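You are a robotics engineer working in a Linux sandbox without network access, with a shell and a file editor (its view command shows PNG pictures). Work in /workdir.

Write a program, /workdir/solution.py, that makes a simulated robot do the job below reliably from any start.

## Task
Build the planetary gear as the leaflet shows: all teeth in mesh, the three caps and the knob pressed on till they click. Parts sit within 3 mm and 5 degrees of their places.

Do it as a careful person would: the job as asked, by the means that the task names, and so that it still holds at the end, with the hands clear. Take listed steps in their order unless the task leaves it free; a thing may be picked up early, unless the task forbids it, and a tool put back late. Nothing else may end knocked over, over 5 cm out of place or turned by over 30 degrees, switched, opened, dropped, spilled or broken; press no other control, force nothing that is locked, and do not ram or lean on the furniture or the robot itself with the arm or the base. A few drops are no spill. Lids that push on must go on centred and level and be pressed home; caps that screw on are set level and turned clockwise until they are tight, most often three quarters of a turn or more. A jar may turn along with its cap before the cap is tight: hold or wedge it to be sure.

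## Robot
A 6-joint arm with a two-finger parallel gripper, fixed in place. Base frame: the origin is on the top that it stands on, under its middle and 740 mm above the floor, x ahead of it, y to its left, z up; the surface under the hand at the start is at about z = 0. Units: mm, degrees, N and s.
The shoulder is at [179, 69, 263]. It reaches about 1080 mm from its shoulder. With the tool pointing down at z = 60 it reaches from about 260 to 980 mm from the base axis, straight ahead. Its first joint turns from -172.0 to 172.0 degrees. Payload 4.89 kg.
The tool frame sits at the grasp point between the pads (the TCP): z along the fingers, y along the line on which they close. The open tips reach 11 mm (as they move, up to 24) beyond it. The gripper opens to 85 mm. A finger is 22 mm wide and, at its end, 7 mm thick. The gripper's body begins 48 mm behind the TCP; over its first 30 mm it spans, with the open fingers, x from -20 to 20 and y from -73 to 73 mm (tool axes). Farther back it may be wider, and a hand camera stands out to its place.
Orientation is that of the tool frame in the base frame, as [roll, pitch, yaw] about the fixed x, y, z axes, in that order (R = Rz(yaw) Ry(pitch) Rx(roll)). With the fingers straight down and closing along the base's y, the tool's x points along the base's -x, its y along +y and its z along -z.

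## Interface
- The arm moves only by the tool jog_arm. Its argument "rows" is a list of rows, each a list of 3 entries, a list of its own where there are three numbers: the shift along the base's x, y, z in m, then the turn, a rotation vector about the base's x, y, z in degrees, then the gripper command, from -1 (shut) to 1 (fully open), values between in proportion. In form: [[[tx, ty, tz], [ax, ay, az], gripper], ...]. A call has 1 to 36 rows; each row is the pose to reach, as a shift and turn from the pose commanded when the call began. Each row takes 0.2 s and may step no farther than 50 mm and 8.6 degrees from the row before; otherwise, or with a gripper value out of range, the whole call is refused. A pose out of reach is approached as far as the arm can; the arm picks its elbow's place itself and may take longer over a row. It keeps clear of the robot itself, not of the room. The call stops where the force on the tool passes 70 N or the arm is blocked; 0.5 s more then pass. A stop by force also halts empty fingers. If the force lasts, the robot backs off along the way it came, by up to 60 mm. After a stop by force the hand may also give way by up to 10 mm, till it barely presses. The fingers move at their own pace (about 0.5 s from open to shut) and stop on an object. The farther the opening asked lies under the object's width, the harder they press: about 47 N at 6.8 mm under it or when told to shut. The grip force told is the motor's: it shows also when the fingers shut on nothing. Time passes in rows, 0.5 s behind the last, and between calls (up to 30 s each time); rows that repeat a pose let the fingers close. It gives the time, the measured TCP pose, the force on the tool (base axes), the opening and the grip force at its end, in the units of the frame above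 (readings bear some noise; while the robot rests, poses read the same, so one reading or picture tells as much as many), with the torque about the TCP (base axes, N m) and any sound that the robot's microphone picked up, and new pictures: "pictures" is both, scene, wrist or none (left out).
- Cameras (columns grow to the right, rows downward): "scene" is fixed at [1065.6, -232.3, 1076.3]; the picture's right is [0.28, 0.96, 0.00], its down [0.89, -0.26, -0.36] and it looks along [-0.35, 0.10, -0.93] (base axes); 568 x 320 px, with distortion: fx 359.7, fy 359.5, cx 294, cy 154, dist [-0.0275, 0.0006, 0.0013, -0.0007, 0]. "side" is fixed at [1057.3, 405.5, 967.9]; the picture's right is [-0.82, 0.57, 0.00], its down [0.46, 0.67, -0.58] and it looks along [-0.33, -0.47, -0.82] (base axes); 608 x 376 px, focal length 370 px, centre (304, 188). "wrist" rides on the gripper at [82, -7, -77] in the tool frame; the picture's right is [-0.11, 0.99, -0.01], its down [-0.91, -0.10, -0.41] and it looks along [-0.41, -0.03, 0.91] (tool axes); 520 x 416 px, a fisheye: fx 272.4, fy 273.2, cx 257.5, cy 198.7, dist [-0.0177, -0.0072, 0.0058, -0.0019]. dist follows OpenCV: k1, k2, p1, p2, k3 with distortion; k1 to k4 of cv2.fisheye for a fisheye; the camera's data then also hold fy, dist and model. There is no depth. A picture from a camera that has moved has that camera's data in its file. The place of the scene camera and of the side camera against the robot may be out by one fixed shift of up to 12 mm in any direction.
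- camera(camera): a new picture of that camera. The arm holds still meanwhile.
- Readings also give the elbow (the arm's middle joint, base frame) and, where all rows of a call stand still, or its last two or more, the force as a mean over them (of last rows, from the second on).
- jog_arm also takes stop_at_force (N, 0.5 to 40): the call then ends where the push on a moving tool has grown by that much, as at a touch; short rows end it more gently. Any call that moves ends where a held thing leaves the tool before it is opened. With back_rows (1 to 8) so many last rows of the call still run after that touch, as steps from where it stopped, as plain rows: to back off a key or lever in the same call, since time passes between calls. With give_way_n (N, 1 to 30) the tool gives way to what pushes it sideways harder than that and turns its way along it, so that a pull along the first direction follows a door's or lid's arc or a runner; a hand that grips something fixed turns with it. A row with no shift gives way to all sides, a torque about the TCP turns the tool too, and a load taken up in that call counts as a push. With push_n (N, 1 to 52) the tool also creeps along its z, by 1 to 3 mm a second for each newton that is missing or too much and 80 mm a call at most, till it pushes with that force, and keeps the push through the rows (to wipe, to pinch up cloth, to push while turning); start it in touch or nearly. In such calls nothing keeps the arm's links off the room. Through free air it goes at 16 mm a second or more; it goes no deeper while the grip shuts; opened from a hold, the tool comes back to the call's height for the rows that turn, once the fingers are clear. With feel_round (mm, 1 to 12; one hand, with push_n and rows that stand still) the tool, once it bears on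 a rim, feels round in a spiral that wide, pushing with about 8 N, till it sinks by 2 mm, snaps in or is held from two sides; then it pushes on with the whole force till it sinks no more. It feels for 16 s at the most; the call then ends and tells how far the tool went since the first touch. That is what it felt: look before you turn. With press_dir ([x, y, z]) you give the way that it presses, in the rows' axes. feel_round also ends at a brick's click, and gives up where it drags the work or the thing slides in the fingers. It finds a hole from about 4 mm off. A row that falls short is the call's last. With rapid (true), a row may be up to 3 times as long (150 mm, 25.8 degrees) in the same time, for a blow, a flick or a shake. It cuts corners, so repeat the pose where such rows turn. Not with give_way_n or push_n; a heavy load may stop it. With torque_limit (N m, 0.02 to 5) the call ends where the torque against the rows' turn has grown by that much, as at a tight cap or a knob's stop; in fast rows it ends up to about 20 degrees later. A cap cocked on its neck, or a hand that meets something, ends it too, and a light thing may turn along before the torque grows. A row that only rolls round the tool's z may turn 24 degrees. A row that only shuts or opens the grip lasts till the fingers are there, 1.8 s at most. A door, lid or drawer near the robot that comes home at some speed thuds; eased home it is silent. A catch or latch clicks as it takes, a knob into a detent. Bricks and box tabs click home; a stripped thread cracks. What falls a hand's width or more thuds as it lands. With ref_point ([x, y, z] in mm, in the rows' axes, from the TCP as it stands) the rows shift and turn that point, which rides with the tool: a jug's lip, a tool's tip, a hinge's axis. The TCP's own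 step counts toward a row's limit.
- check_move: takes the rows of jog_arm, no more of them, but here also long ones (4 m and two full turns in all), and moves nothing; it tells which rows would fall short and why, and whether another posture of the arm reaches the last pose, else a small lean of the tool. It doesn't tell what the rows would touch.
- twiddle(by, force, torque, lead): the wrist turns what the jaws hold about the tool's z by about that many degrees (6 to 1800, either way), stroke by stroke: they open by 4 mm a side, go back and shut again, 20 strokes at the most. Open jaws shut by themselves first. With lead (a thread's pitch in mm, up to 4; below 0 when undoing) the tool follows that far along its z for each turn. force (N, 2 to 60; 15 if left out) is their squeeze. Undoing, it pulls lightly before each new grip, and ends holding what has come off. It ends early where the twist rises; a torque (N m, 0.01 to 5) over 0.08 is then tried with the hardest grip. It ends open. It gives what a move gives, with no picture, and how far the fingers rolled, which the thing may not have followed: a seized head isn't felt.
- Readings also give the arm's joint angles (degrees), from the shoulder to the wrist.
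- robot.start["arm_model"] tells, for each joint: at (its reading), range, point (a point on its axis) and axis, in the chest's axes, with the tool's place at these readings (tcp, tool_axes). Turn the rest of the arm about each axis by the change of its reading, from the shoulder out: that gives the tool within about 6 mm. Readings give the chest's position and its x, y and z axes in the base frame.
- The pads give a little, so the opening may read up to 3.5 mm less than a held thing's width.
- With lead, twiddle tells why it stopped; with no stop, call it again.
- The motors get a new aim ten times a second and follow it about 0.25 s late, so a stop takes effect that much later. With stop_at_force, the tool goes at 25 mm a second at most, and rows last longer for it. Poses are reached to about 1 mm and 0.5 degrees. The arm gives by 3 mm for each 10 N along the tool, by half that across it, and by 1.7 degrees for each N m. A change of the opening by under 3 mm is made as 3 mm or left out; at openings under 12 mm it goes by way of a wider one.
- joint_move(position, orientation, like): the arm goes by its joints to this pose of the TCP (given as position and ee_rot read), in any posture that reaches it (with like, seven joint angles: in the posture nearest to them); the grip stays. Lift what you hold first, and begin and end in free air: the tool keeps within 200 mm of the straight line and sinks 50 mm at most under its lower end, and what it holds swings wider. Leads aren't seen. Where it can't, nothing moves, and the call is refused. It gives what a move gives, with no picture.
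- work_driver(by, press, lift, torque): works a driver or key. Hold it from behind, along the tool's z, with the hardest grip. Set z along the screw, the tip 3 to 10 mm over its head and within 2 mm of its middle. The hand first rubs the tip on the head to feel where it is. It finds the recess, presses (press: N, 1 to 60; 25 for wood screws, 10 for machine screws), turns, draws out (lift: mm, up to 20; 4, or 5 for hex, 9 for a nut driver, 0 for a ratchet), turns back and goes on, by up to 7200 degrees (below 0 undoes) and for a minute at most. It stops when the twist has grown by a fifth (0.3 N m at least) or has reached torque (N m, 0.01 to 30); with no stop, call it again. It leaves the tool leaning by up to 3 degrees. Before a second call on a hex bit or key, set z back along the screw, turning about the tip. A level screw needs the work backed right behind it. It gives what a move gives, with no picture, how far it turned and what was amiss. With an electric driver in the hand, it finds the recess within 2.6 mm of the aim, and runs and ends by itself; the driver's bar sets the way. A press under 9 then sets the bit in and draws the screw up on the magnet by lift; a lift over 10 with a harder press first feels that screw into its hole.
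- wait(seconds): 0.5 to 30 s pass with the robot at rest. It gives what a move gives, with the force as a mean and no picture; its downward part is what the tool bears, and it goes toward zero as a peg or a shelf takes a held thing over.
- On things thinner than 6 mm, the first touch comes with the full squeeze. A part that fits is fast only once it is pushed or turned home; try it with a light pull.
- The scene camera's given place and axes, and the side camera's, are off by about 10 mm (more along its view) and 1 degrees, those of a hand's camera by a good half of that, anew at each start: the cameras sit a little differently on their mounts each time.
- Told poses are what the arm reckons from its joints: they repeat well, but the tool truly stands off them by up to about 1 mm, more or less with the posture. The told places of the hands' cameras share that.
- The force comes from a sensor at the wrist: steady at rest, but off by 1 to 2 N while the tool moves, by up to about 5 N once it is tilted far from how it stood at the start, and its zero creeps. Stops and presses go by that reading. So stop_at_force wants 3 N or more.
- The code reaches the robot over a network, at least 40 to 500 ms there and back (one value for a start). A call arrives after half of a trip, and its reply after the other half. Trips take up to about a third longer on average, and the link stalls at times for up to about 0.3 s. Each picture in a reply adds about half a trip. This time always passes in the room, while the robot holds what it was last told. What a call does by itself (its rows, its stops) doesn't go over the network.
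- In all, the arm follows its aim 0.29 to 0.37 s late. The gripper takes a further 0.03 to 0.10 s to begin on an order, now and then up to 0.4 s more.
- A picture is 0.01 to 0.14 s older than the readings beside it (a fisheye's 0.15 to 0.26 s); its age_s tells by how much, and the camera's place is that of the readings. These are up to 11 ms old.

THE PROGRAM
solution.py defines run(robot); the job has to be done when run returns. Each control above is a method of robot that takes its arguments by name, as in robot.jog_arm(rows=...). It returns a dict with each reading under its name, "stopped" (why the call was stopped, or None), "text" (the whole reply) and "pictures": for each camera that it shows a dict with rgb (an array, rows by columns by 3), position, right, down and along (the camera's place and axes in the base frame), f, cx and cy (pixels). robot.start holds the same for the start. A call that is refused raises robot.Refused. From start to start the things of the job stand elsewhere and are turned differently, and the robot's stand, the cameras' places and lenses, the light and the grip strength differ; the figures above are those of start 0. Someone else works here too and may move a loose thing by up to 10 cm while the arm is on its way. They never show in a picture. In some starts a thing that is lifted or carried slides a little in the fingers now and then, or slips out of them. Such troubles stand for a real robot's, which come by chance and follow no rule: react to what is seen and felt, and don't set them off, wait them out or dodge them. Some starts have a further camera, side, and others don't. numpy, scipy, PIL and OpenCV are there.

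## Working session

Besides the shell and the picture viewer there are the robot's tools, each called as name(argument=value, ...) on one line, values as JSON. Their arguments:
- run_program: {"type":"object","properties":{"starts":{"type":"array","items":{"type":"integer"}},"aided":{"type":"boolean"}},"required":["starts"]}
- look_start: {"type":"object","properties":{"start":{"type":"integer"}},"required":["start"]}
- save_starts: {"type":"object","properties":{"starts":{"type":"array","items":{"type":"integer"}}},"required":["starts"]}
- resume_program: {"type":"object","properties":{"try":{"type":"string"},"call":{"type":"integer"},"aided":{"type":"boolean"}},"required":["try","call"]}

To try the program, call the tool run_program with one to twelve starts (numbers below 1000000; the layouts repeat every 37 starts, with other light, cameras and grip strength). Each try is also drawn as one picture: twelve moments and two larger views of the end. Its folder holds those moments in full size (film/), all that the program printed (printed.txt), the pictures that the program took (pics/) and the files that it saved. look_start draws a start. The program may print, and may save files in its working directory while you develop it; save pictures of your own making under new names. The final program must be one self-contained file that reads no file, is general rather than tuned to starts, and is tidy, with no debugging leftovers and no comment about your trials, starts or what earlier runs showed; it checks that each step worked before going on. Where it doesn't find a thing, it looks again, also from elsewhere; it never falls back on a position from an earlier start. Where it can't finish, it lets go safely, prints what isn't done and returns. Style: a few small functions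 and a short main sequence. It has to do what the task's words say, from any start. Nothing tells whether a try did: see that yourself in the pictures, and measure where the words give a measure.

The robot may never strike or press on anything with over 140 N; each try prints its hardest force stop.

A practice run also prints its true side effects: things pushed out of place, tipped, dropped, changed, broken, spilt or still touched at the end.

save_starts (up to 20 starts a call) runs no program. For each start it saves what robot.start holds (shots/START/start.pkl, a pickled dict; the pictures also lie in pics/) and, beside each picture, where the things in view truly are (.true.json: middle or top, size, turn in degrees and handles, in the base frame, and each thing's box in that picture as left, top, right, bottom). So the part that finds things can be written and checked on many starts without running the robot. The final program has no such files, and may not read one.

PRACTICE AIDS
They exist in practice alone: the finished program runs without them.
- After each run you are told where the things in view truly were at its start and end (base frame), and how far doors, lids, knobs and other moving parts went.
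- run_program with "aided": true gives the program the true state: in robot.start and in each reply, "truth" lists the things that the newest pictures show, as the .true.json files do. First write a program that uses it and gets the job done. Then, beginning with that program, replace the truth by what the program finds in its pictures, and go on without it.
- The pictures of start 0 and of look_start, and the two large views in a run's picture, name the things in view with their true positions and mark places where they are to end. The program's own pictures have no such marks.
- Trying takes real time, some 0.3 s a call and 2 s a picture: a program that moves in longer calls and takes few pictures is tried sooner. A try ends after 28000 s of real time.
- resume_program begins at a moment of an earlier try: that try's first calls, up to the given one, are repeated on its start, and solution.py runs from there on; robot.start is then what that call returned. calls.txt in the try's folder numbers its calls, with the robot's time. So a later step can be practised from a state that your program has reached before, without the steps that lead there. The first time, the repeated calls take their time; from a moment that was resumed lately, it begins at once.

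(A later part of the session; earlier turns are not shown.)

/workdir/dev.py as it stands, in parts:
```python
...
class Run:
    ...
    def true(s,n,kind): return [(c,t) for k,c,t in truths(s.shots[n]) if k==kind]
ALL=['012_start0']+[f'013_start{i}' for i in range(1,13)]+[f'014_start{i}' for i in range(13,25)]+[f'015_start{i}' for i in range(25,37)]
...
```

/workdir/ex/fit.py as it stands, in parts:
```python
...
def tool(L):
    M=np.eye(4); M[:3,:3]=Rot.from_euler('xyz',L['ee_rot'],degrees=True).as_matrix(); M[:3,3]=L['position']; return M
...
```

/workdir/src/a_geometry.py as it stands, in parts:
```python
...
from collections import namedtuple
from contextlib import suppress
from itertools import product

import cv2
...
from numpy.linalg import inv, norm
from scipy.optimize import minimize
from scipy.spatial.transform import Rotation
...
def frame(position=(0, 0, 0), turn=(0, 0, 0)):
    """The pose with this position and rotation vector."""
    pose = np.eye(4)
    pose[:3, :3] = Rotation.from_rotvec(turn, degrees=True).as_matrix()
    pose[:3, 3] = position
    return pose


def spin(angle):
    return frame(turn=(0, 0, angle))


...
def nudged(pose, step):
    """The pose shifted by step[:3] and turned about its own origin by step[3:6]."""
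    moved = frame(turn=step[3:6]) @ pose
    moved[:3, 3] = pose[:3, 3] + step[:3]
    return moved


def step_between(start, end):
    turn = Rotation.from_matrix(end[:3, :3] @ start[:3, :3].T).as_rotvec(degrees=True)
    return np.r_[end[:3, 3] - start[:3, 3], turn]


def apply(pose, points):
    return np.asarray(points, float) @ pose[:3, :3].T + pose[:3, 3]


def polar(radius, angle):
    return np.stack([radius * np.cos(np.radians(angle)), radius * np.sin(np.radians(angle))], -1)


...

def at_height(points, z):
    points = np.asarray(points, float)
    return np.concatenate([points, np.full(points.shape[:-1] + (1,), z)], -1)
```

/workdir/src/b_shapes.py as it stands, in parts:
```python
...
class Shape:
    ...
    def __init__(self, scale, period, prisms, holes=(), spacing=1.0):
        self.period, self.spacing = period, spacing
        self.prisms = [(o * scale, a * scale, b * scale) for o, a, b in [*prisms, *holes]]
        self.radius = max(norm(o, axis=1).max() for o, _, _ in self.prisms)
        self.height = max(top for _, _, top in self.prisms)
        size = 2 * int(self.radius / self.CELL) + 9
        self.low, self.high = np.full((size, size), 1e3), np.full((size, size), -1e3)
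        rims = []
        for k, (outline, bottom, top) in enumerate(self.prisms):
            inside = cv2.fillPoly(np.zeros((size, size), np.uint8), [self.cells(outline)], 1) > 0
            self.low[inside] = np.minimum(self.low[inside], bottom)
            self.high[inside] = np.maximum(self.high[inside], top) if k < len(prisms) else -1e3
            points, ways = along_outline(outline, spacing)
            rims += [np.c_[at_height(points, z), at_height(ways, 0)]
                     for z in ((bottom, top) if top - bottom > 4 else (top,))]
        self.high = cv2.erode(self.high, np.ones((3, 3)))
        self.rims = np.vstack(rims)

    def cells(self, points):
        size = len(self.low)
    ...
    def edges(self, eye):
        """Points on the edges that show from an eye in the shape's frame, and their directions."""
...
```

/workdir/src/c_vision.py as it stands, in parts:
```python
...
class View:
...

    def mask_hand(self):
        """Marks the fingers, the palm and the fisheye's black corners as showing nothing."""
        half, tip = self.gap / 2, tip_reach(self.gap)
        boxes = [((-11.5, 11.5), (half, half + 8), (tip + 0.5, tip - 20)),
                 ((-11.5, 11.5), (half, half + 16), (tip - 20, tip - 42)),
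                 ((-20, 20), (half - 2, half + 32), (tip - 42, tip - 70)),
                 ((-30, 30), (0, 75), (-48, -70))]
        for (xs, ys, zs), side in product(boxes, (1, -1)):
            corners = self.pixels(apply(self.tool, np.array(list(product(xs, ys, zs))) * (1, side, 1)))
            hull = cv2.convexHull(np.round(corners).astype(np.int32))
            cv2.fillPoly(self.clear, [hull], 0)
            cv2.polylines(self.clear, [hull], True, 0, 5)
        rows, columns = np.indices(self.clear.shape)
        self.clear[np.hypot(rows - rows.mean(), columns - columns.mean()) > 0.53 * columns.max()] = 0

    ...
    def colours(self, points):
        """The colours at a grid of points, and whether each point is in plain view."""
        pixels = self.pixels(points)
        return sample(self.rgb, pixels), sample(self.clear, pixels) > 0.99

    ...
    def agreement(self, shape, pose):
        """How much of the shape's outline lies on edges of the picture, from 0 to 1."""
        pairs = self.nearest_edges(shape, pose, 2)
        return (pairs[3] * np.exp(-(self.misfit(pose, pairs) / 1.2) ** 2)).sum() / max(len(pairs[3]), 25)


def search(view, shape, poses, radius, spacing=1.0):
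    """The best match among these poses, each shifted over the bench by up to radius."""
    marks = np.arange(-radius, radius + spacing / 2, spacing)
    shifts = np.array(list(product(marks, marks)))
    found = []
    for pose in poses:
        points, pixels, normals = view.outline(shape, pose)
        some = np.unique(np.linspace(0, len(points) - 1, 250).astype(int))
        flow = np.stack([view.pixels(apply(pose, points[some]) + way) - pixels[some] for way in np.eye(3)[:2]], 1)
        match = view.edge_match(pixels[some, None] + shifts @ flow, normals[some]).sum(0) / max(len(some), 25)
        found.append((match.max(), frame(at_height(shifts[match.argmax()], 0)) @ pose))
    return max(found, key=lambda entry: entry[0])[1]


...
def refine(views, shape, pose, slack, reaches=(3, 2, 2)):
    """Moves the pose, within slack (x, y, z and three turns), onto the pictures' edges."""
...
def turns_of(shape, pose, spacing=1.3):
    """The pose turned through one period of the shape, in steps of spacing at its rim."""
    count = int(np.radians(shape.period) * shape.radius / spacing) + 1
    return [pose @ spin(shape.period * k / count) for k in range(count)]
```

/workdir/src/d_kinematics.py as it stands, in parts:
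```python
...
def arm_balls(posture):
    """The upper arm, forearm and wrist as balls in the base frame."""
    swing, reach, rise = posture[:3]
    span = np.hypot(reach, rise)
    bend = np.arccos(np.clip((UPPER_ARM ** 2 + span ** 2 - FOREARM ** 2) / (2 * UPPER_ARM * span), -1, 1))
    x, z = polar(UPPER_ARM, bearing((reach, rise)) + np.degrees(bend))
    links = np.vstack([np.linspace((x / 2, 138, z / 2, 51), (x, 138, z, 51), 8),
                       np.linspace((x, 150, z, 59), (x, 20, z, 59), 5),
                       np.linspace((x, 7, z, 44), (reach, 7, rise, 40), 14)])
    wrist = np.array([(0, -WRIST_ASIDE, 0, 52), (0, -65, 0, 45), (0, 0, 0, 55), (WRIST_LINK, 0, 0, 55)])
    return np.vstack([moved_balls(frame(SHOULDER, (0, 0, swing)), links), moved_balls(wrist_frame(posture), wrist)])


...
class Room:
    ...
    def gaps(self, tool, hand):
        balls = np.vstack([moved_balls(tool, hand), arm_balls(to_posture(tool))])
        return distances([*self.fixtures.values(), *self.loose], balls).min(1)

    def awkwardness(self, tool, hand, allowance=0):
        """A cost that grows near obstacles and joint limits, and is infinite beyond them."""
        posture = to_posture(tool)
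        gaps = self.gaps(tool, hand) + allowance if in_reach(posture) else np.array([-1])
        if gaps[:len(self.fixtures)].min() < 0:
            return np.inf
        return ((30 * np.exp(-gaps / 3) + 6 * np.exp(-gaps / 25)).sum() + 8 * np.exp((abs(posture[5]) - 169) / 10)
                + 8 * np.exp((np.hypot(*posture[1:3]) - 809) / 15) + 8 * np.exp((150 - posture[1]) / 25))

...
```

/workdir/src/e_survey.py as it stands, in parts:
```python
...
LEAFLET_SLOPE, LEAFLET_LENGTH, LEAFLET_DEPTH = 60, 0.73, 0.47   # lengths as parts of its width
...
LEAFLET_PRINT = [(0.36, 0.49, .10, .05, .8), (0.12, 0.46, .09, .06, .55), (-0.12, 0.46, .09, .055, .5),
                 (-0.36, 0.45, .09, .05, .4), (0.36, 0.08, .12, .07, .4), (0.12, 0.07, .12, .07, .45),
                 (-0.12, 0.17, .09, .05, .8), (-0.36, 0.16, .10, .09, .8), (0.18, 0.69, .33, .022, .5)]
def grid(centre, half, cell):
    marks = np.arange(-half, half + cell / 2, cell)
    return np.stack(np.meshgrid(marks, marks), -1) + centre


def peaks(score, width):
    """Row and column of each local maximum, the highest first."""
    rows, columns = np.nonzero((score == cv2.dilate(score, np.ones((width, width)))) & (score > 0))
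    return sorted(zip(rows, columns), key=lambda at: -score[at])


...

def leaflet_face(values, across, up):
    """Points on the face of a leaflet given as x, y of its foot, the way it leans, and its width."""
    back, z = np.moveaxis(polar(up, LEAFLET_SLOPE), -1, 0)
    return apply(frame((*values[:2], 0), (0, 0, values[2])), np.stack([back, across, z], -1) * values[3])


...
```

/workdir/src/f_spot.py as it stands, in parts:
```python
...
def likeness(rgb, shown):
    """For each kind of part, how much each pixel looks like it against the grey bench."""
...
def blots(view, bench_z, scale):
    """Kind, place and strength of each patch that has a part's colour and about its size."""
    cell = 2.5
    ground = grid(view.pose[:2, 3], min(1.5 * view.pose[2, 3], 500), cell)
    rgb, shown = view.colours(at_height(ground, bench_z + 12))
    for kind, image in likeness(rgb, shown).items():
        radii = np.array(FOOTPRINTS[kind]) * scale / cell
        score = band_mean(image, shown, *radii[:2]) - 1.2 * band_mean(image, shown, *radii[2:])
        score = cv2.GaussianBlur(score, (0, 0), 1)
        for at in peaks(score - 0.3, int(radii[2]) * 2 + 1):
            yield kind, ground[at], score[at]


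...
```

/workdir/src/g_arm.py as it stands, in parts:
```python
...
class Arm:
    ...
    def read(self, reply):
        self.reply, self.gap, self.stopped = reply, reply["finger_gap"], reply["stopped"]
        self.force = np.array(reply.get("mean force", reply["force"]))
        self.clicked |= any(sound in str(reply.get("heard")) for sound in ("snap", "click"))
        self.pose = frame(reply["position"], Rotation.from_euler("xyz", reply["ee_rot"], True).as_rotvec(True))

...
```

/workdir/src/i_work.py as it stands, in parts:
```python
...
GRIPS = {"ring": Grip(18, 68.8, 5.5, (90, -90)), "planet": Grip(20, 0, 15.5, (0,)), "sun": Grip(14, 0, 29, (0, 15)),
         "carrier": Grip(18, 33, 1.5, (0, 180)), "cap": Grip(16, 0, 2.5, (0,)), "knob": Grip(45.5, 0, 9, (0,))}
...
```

```bash
cd /workdir && python3 - <<'E'
def sub(p,a,b,c=1):
    s=open('src/'+p).read(); assert s.count(a)>=1,(p,a); open('src/'+p,'w').write(s.replace(a,b) if c==0 else s.replace(a,b,c))
sub('a_geometry.py',"from contextlib import suppress\n","from contextlib import suppress\nfrom copy import copy\n")
sub('a_geometry.py',"from scipy.optimize","from scipy.ndimage import gaussian_filter, map_coordinates\nfrom scipy.optimize")
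sub('a_geometry.py',"    pose[:3, :3] = Rotation.from_rotvec(turn, degrees=True).as_matrix()\n    pose[:3, 3] = position","    pose[:3, :3] = cv2.Rodrigues(np.radians(turn))[0]\n    pose[:3, 3] = position")
sub('a_geometry.py',"def at_height(","""def descend(cost, start, steps):
    \"\"\"The nearest minimum of a cost and its values, found from first steps of these sizes.\"\"\"
    simplex = start + np.vstack([np.zeros(len(steps)), np.diag(steps)])
    found = minimize(cost, start, method="Nelder-Mead", options=dict(initial_simplex=simplex, xatol=1, fatol=0.002))
    return found.fun, found.x


def by_cost(options):
    \"\"\"The things of (cost, thing) pairs, the cheapest first and the impossible ones left out.\"\"\"
    return [thing for cost, thing in sorted(options, key=lambda option: option[0]) if cost < np.inf]


def at_height(""")
sub('d_kinematics.py',"np.linspace((x / 2, 138, z / 2, 51), (x, 138, z, 51), 8)","np.linspace((x / 3, 138, z / 3, 40), (x, 138, z, 40), 14)")
sub('d_kinematics.py',"def awkwardness(self, tool, hand, allowance=0):","def awkwardness(self, tool, hand):")
sub('d_kinematics.py',"self.gaps(tool, hand) + allowance if","self.gaps(tool, hand) if")
sub('c_vision.py',"    def mask_hand(self):","""    def within(self, axes):
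        \"\"\"The same view, for poses that are given in another frame.\"\"\"
        view = copy(self)
        view.pose = inv(axes) @ self.pose
        return view

    def mask_hand(self):""")
sub('c_vision.py',"""        found.append((match.max(), frame(at_height(shifts[match.argmax()], 0)) @ pose))
    return max(found, key=lambda entry: entry[0])[1]""","""        found.append((-match.max(), frame(at_height(shifts[match.argmax()], 0)) @ pose))
    return by_cost(found)[0]""")
s=open('src/e_survey.py').read()
s=s[:s.index('def leaflet_face')]+'''def leaflet_guesses(plate):
    """Leaflets all round the plate, each as x and y of its foot, the way it leans, and its width."""
    return [(*(plate[:2, 3] + polar(away, way) + polar(aside, way + 90)), way, 420)
            for way, away, aside in product(range(0, 360, 9), range(110, 330, 20), range(-150, 151, 25))]


def match_leaflet(views, guesses, level):
    """Improves the likeliest guesses until the leaflet's print fits the pictures."""
    across, up = np.meshgrid(np.linspace(-.49, .49, 40), np.linspace(.01, LEAFLET_LENGTH - .01, 30))
    ink = sum(dark / (1 + (((across - a) / w) ** 2 + ((up - u) / h) ** 2) ** 3) for a, u, w, h, dark in LEAFLET_PRINT)
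    face = apply(frame(turn=(0, -LEAFLET_SLOPE, 0)), at_height(np.stack([up, across], -1), 0))

    def mismatch(leaflet, views=views):
        x, y, way, width = leaflet
        total = 0
        for view in views:
            rgb, shown = view.colours(apply(frame((x, y, level), (0, 0, way)), face * width))
            if shown.mean() > 0.2:
                light = rgb.mean(2)[shown]
                total += np.cov(light, ink[shown])[0, 1] / (light.std() + 1) / ink[shown].std() * shown.mean()
        return total

    likeliest = sorted(guesses, key=lambda leaflet: mismatch(leaflet, views[:1]))[:8]
    return by_cost(descend(mismatch, guess, (12, 12, 4, 20)) for guess in likeliest)[0]


'''
open('src/e_survey.py','w').write(s)
s=open('src/f_spot.py').read()
s=s.replace("peaks(score - 0.3,","peaks(score - 0.4,")
s+='''def fit_any_way(views, kind, shape, foot):
    """Finds a part that lies any way up above the foot: first by its colour, then by its edges."""
    cell, half = 2.0, max(shape.radius, shape.height) + 30
    slices = [at_height(grid(foot[:2], half, cell), z) for z in foot[2] + np.arange(0, 100, cell)]
    cloud = np.mean([[likeness(*view.colours(points))[kind] for points in slices] for view in views], 0).T
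    cloud = gaussian_filter(cloud ** 2, 1) + gaussian_filter(cloud ** 2, 5)
    middle = frame((0, 0, -shape.height / 2))

    def settled(start):
        def emptiness(step):
            points = apply(nudged(start, step) @ middle, shape.some_rims) - foot + (half, half, 0)
            return -map_coordinates(cloud, points.T / cell, order=1).mean()
        cost, step = descend(emptiness, np.zeros(6), (8, 8, 15, 25, 25, 25))
        return cost, nudged(start, step) @ middle

    def sharpened(pose):
        pose = refine(views, shape, search(views[0], shape, turns_of(shape, pose), 3), (4, 4, 4, 9, 9, 9), (5, 4, 3, 2))
        return -agreement(views, shape, pose), pose

    turns = Rotation.random(60, random_state=0).as_rotvec(degrees=True)
    return by_cost(map(sharpened, by_cost(settled(frame(foot + (0, 0, 15), turn)) for turn in turns)[:20]))[0]


'''
open('src/f_spot.py','w').write(s)
sub('b_shapes.py',"        self.rims = np.vstack(rims)\n","        self.rims = np.vstack(rims)\n        self.some_rims = self.rims[::len(self.rims) // 80, :3]\n")
sub('c_vision.py',"def search(view,",'''def agreement(views, shape, pose):
    return np.mean([view.agreement(shape, pose) for view in views])


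def search(view,''')
E
cat > t18.py <<'E'
from dev import *
from multiprocessing import Pool
def newhold(view,kind,shape,held,slack,use_search=True):
    pads=frame(turn=(90,0,0)); v=view.within(view.tool@pads); p=inv(pads)@held
    poses=turns_of(shape,p@spin(-shape.period/2),0.8) if not GRIPS[kind].out else [p]
    a=refine([v],shape,search(v,shape,poses,0) if len(poses)>1 else p,(2,.02,2,.02,3,.02))
    b=refine([v],shape,search(v,shape,poses,8,.6),slack)
    return [(pads@x,v.agreement(shape,x)) for x in (a,b)]
def one(name):
    R=Run(name); out=[]; first=None
    for r in R.rec:
        if r[0]=='table': first=None
        if r[0]!='held': continue
        _,kind,n,held,old=r
        if first is None: first=held
        v=R.view(n); sh=R.shapes[kind]; T=R.true(n,kind)
        c,t=min(T,key=lambda e:norm(e[0]-(v.tool@held)[:3,3])); c=apply(inv(v.tool),c)
        err=lambda h:c-apply(h,(0,0,t['size'][2]/2))
        (a,ma),(b,mb)=newhold(v,kind,sh,first,(2,2,2,.02,3,3))
        out.append((name,n,kind,err(first),err(a),err(b),ma,mb,step_between(first,b),t['tilt']))
    return out
if __name__=='__main__':
    O=sum(Pool(2).map(one,ALL),[]); pickle.dump(O,open('v/hold.pkl','wb'))
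    for kind in GRIPS:
        K=[o for o in O if o[2]==kind and np.abs(o[3]).max()<2.3]
        print(kind,len(K))
        for i,l in ((3,'prior'),(4,'locked'),(5,'free')): print('   ',l,np.mean([o[i] for o in K],0),np.std([o[i] for o in K],0),np.abs([o[i] for o in K]).max(0))
        print('    gain',np.percentile([o[7]/o[6] for o in K],(50,95,100)),'pitch',np.std([o[8][4] for o in K]).round(2),'agree',np.percentile([o[6] for o in K],(0,5,50)))
    for o in O:
        if np.abs(o[3]).max()>=2.3: print(*o[:6],round(o[6],2),round(o[7],2),o[8][4].round(1),o[9])
E
export OMP_NUM_THREADS=1 OPENBLAS_NUM_THREADS=1; time python3 t18.py
```

```text
ring 71
    prior [-0.03 -0.07 -0.05] [0.59 0.6  0.67] [1.47 1.44 1.47]
    locked [-0.03 -0.12 -0.04] [0.71 0.8  0.68] [1.82 1.86 1.48]
    free [-0.04 -0.09  0.33] [0.71 0.77 0.84] [1.8  1.72 2.1 ]
    gain [1.03 1.14 1.28] pitch 0.22 agree [0.3  0.33 0.39]
planet 221
    prior [-0.11 -0.02  0.21] [0.55 0.43 0.76] [1.23 1.14 2.12]
    locked [ 0.18 -0.04  0.21] [0.5  0.56 0.76] [1.65 1.57 2.11]
    free [ 0.45 -0.04  0.14] [0.62 0.56 0.89] [2.62 1.57 3.32]
    gain [1.05 1.12 1.24] pitch 0.74 agree [0.23 0.3  0.35]
sun 73
    prior [ 0.06  0.05 -0.02] [0.6  0.37 0.75] [1.35 0.99 1.7 ]
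    locked [ 0.59  0.08 -0.03] [0.61 0.47 0.75] [2.16 1.02 1.7 ]
    free [-0.25  0.09  0.77] [0.75 0.46 0.89] [1.95 1.04 2.75]
    gain [1.07 1.11 1.14] pitch 0.52 agree [0.24 0.27 0.32]
carrier 72
    prior [-0.04  0.1  -0.2 ] [0.49 0.44 0.61] [1.6  1.3  1.53]
    locked [ 0.07  0.06 -0.2 ] [0.51 0.44 0.61] [1.72 1.09 1.53]
    free [ 0.02  0.05 -0.06] [0.46 0.43 0.75] [1.04 1.08 1.54]
    gain [1.01 1.27 2.43] pitch 0.37 agree [0.26 0.48 0.58]
cap 192
    prior [-0.04 -0.02  0.14] [0.58 0.4  0.72] [2.25 1.17 2.18]
    locked [ 0.18 -0.02  0.14] [0.61 0.6  0.72] [1.71 1.81 2.18]
    free [ 2.4  -0.03 -2.39] [0.87 0.58 1.24] [5.78 1.56 6.74]
    gain [1.26 1.59 1.86] pitch 1.49 agree [0.24 0.31 0.43]
knob 54
    prior [ 0.09 -0.   -0.21] [0.6  0.44 0.57] [1.97 0.97 1.36]
    locked [ 0.34 -0.04 -0.21] [0.66 0.52 0.57] [2.02 1.32 1.36]
    free [ 2.82 -0.03 -2.64] [1.04 0.61 1.24] [4.64 1.56 5.28]
    gain [1.21 1.46 1.71] pitch 0.92 agree [0.28 0.31 0.36]
013_start1 12 ring [-0.51 -0.84  4.17] [ 0.6  -0.58  4.17] [ 0.81 -0.24  1.3 ] 0.21 0.29 0.8 3
013_start3 16 planet [-0.51  0.4   5.74] [-1.3   0.01  5.74] [ 0.45 -0.06 -0.2 ] 0.14 0.34 -1.6 0
013_start3 17 planet [-0.78 -0.27  5.54] [-1.28 -0.79  5.54] [ 0.1  -1.   -0.32] 0.13 0.34 -2.0 0
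014_start14 16 planet [ 0.17 -0.27  5.94] [ 0.51 -0.64  5.94] [ 1.47  0.47 -1.01] 0.13 0.35 -1.2 0
014_start14 17 planet [-0.04 -0.4   5.8 ] [-0.12 -0.77  5.8 ] [-0.5   0.15  1.18] 0.13 0.34 -1.9 0
014_start15 16 ring [ 1.75 -0.47 -4.19] [ 1.99 -0.91 -4.17] [0.57 0.49 4.67] 0.19 0.28 0.2 4
014_start15 17 ring [ 1.2  -0.27 -3.94] [ 1.32 -0.41 -3.92] [-0.13  0.91  4.47] 0.19 0.27 0.5 4
014_start23 12 ring [-0.3  -0.05  5.65] [-0.82 -0.08  5.65] [ 0.87 -0.76 -0.99] 0.16 0.29 -1.7 3
014_start23 22 planet [ 0.71 -0.51  2.98] [-0.36 -0.83  2.97] [ 0.58 -0.73  1.87] 0.27 0.33 -2.7 1
real	1m8.202s
user	2m3.875s
sys	0m1.238s
```

```bash
cd /workdir && sed -i 's/b=refine(\[v\],shape,search(v,shape,poses,8,.6),slack)/b=refine([v],shape,search(v,shape,poses,8,.6),slack,(6,4,3,2,2))/; s/(2,2,2,.02,3,3))/(3,3,3,3,3,3))/; s/np.std(\[o\[8\]\[4\] for o in K\]).round(2)/np.mean([o[8][3:] for o in K],0),np.std([o[8][3:] for o in K],0)/; s/o\[8\]\[4\].round(1)/o[8][3:]/' t18.py && export OMP_NUM_THREADS=1 OPENBLAS_NUM_THREADS=1; python3 t18.py | grep -v "prior\|locked"
```

```text
ring 71
    free [-0.02 -0.08  0.27] [0.69 0.77 0.83] [1.8  1.77 1.94]
    gain [1.05 1.15 1.3 ] pitch [-0.07 -0.37 -0.02] [0.16 0.18 0.62] agree [0.3  0.33 0.39]
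planet 221
    free [ 0.41 -0.04  0.2 ] [0.62 0.56 0.89] [2.41 1.58 3.13]
    gain [1.05 1.12 1.24] pitch [ 0.01 -1.5  -0.01] [0.37 0.77 0.54] agree [0.23 0.3  0.35]
sun 73
    free [-0.39  0.03  0.94] [0.75 0.5  0.87] [2.2  1.08 2.97]
    gain [1.08 1.12 1.14] pitch [ 0.14 -1.75  0.12] [0.26 0.55 0.44] agree [0.24 0.27 0.32]
carrier 72
    free [ 0.03  0.05 -0.07] [0.46 0.43 0.75] [1.04 1.09 1.54]
    gain [1.01 1.27 2.42] pitch [ 0.02 -0.18 -0.03] [0.21 0.37 0.33] agree [0.26 0.48 0.58]
cap 192
    free [ 2.3  -0.05 -2.24] [1.64 0.6  1.94] [9.23 1.81 9.8 ]
    gain [1.27 1.67 2.08] pitch [ 0.27 -0.39 -0.04] [1.27 3.67 0.29] agree [0.24 0.31 0.43]
knob 54
    free [ 2.88 -0.04 -2.7 ] [1.08 0.63 1.26] [4.77 1.64 5.39]
    gain [1.22 1.45 1.71] pitch [-0.31 -2.39  0.32] [1.27 1.58 0.94] agree [0.28 0.31 0.36]
013_start1 12 ring [-0.51 -0.84  4.17] [ 0.6  -0.58  4.17] [ 0.6  -0.19  1.  ] 0.21 0.4 [1.81 1.8  0.61] 3
013_start3 16 planet [-0.51  0.4   5.74] [-1.3   0.01  5.74] [ 0.44 -0.06 -0.16] 0.14 0.35 [-0.47 -1.65 -1.04] 0
013_start3 17 planet [-0.78 -0.27  5.54] [-1.28 -0.79  5.54] [ 0.09 -0.99 -0.29] 0.13 0.34 [-0.18 -1.94 -0.78] 0
014_start14 16 planet [ 0.17 -0.27  5.94] [ 0.51 -0.64  5.94] [ 1.36  0.48 -0.82] 0.13 0.35 [-0.   -1.46 -2.59] 0
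014_start14 17 planet [-0.04 -0.4   5.8 ] [-0.12 -0.77  5.8 ] [-0.6   0.15  1.31] 0.13 0.34 [ 0.28 -1.88 -2.2 ] 0
014_start15 16 ring [ 1.75 -0.47 -4.19] [ 1.99 -0.91 -4.17] [ 0.89 -0.59  1.01] 0.19 0.41 [-3.07  1.96 -0.93] 4
014_start15 17 ring [ 1.2  -0.27 -3.94] [ 1.32 -0.41 -3.92] [ 0.21 -0.08  1.06] 0.19 0.41 [-2.77  1.95 -1.  ] 4
014_start23 12 ring [-0.3  -0.05  5.65] [-0.82 -0.08  5.65] [ 0.63 -0.04  1.1 ] 0.16 0.35 [ 2.2  -2.54 -1.64] 3
014_start23 22 planet [ 0.71 -0.51  2.98] [-0.36 -0.83  2.97] [ 0.48 -0.75  2.1 ] 0.27 0.33 [ 0.71 -3.02  0.  ] 1
```

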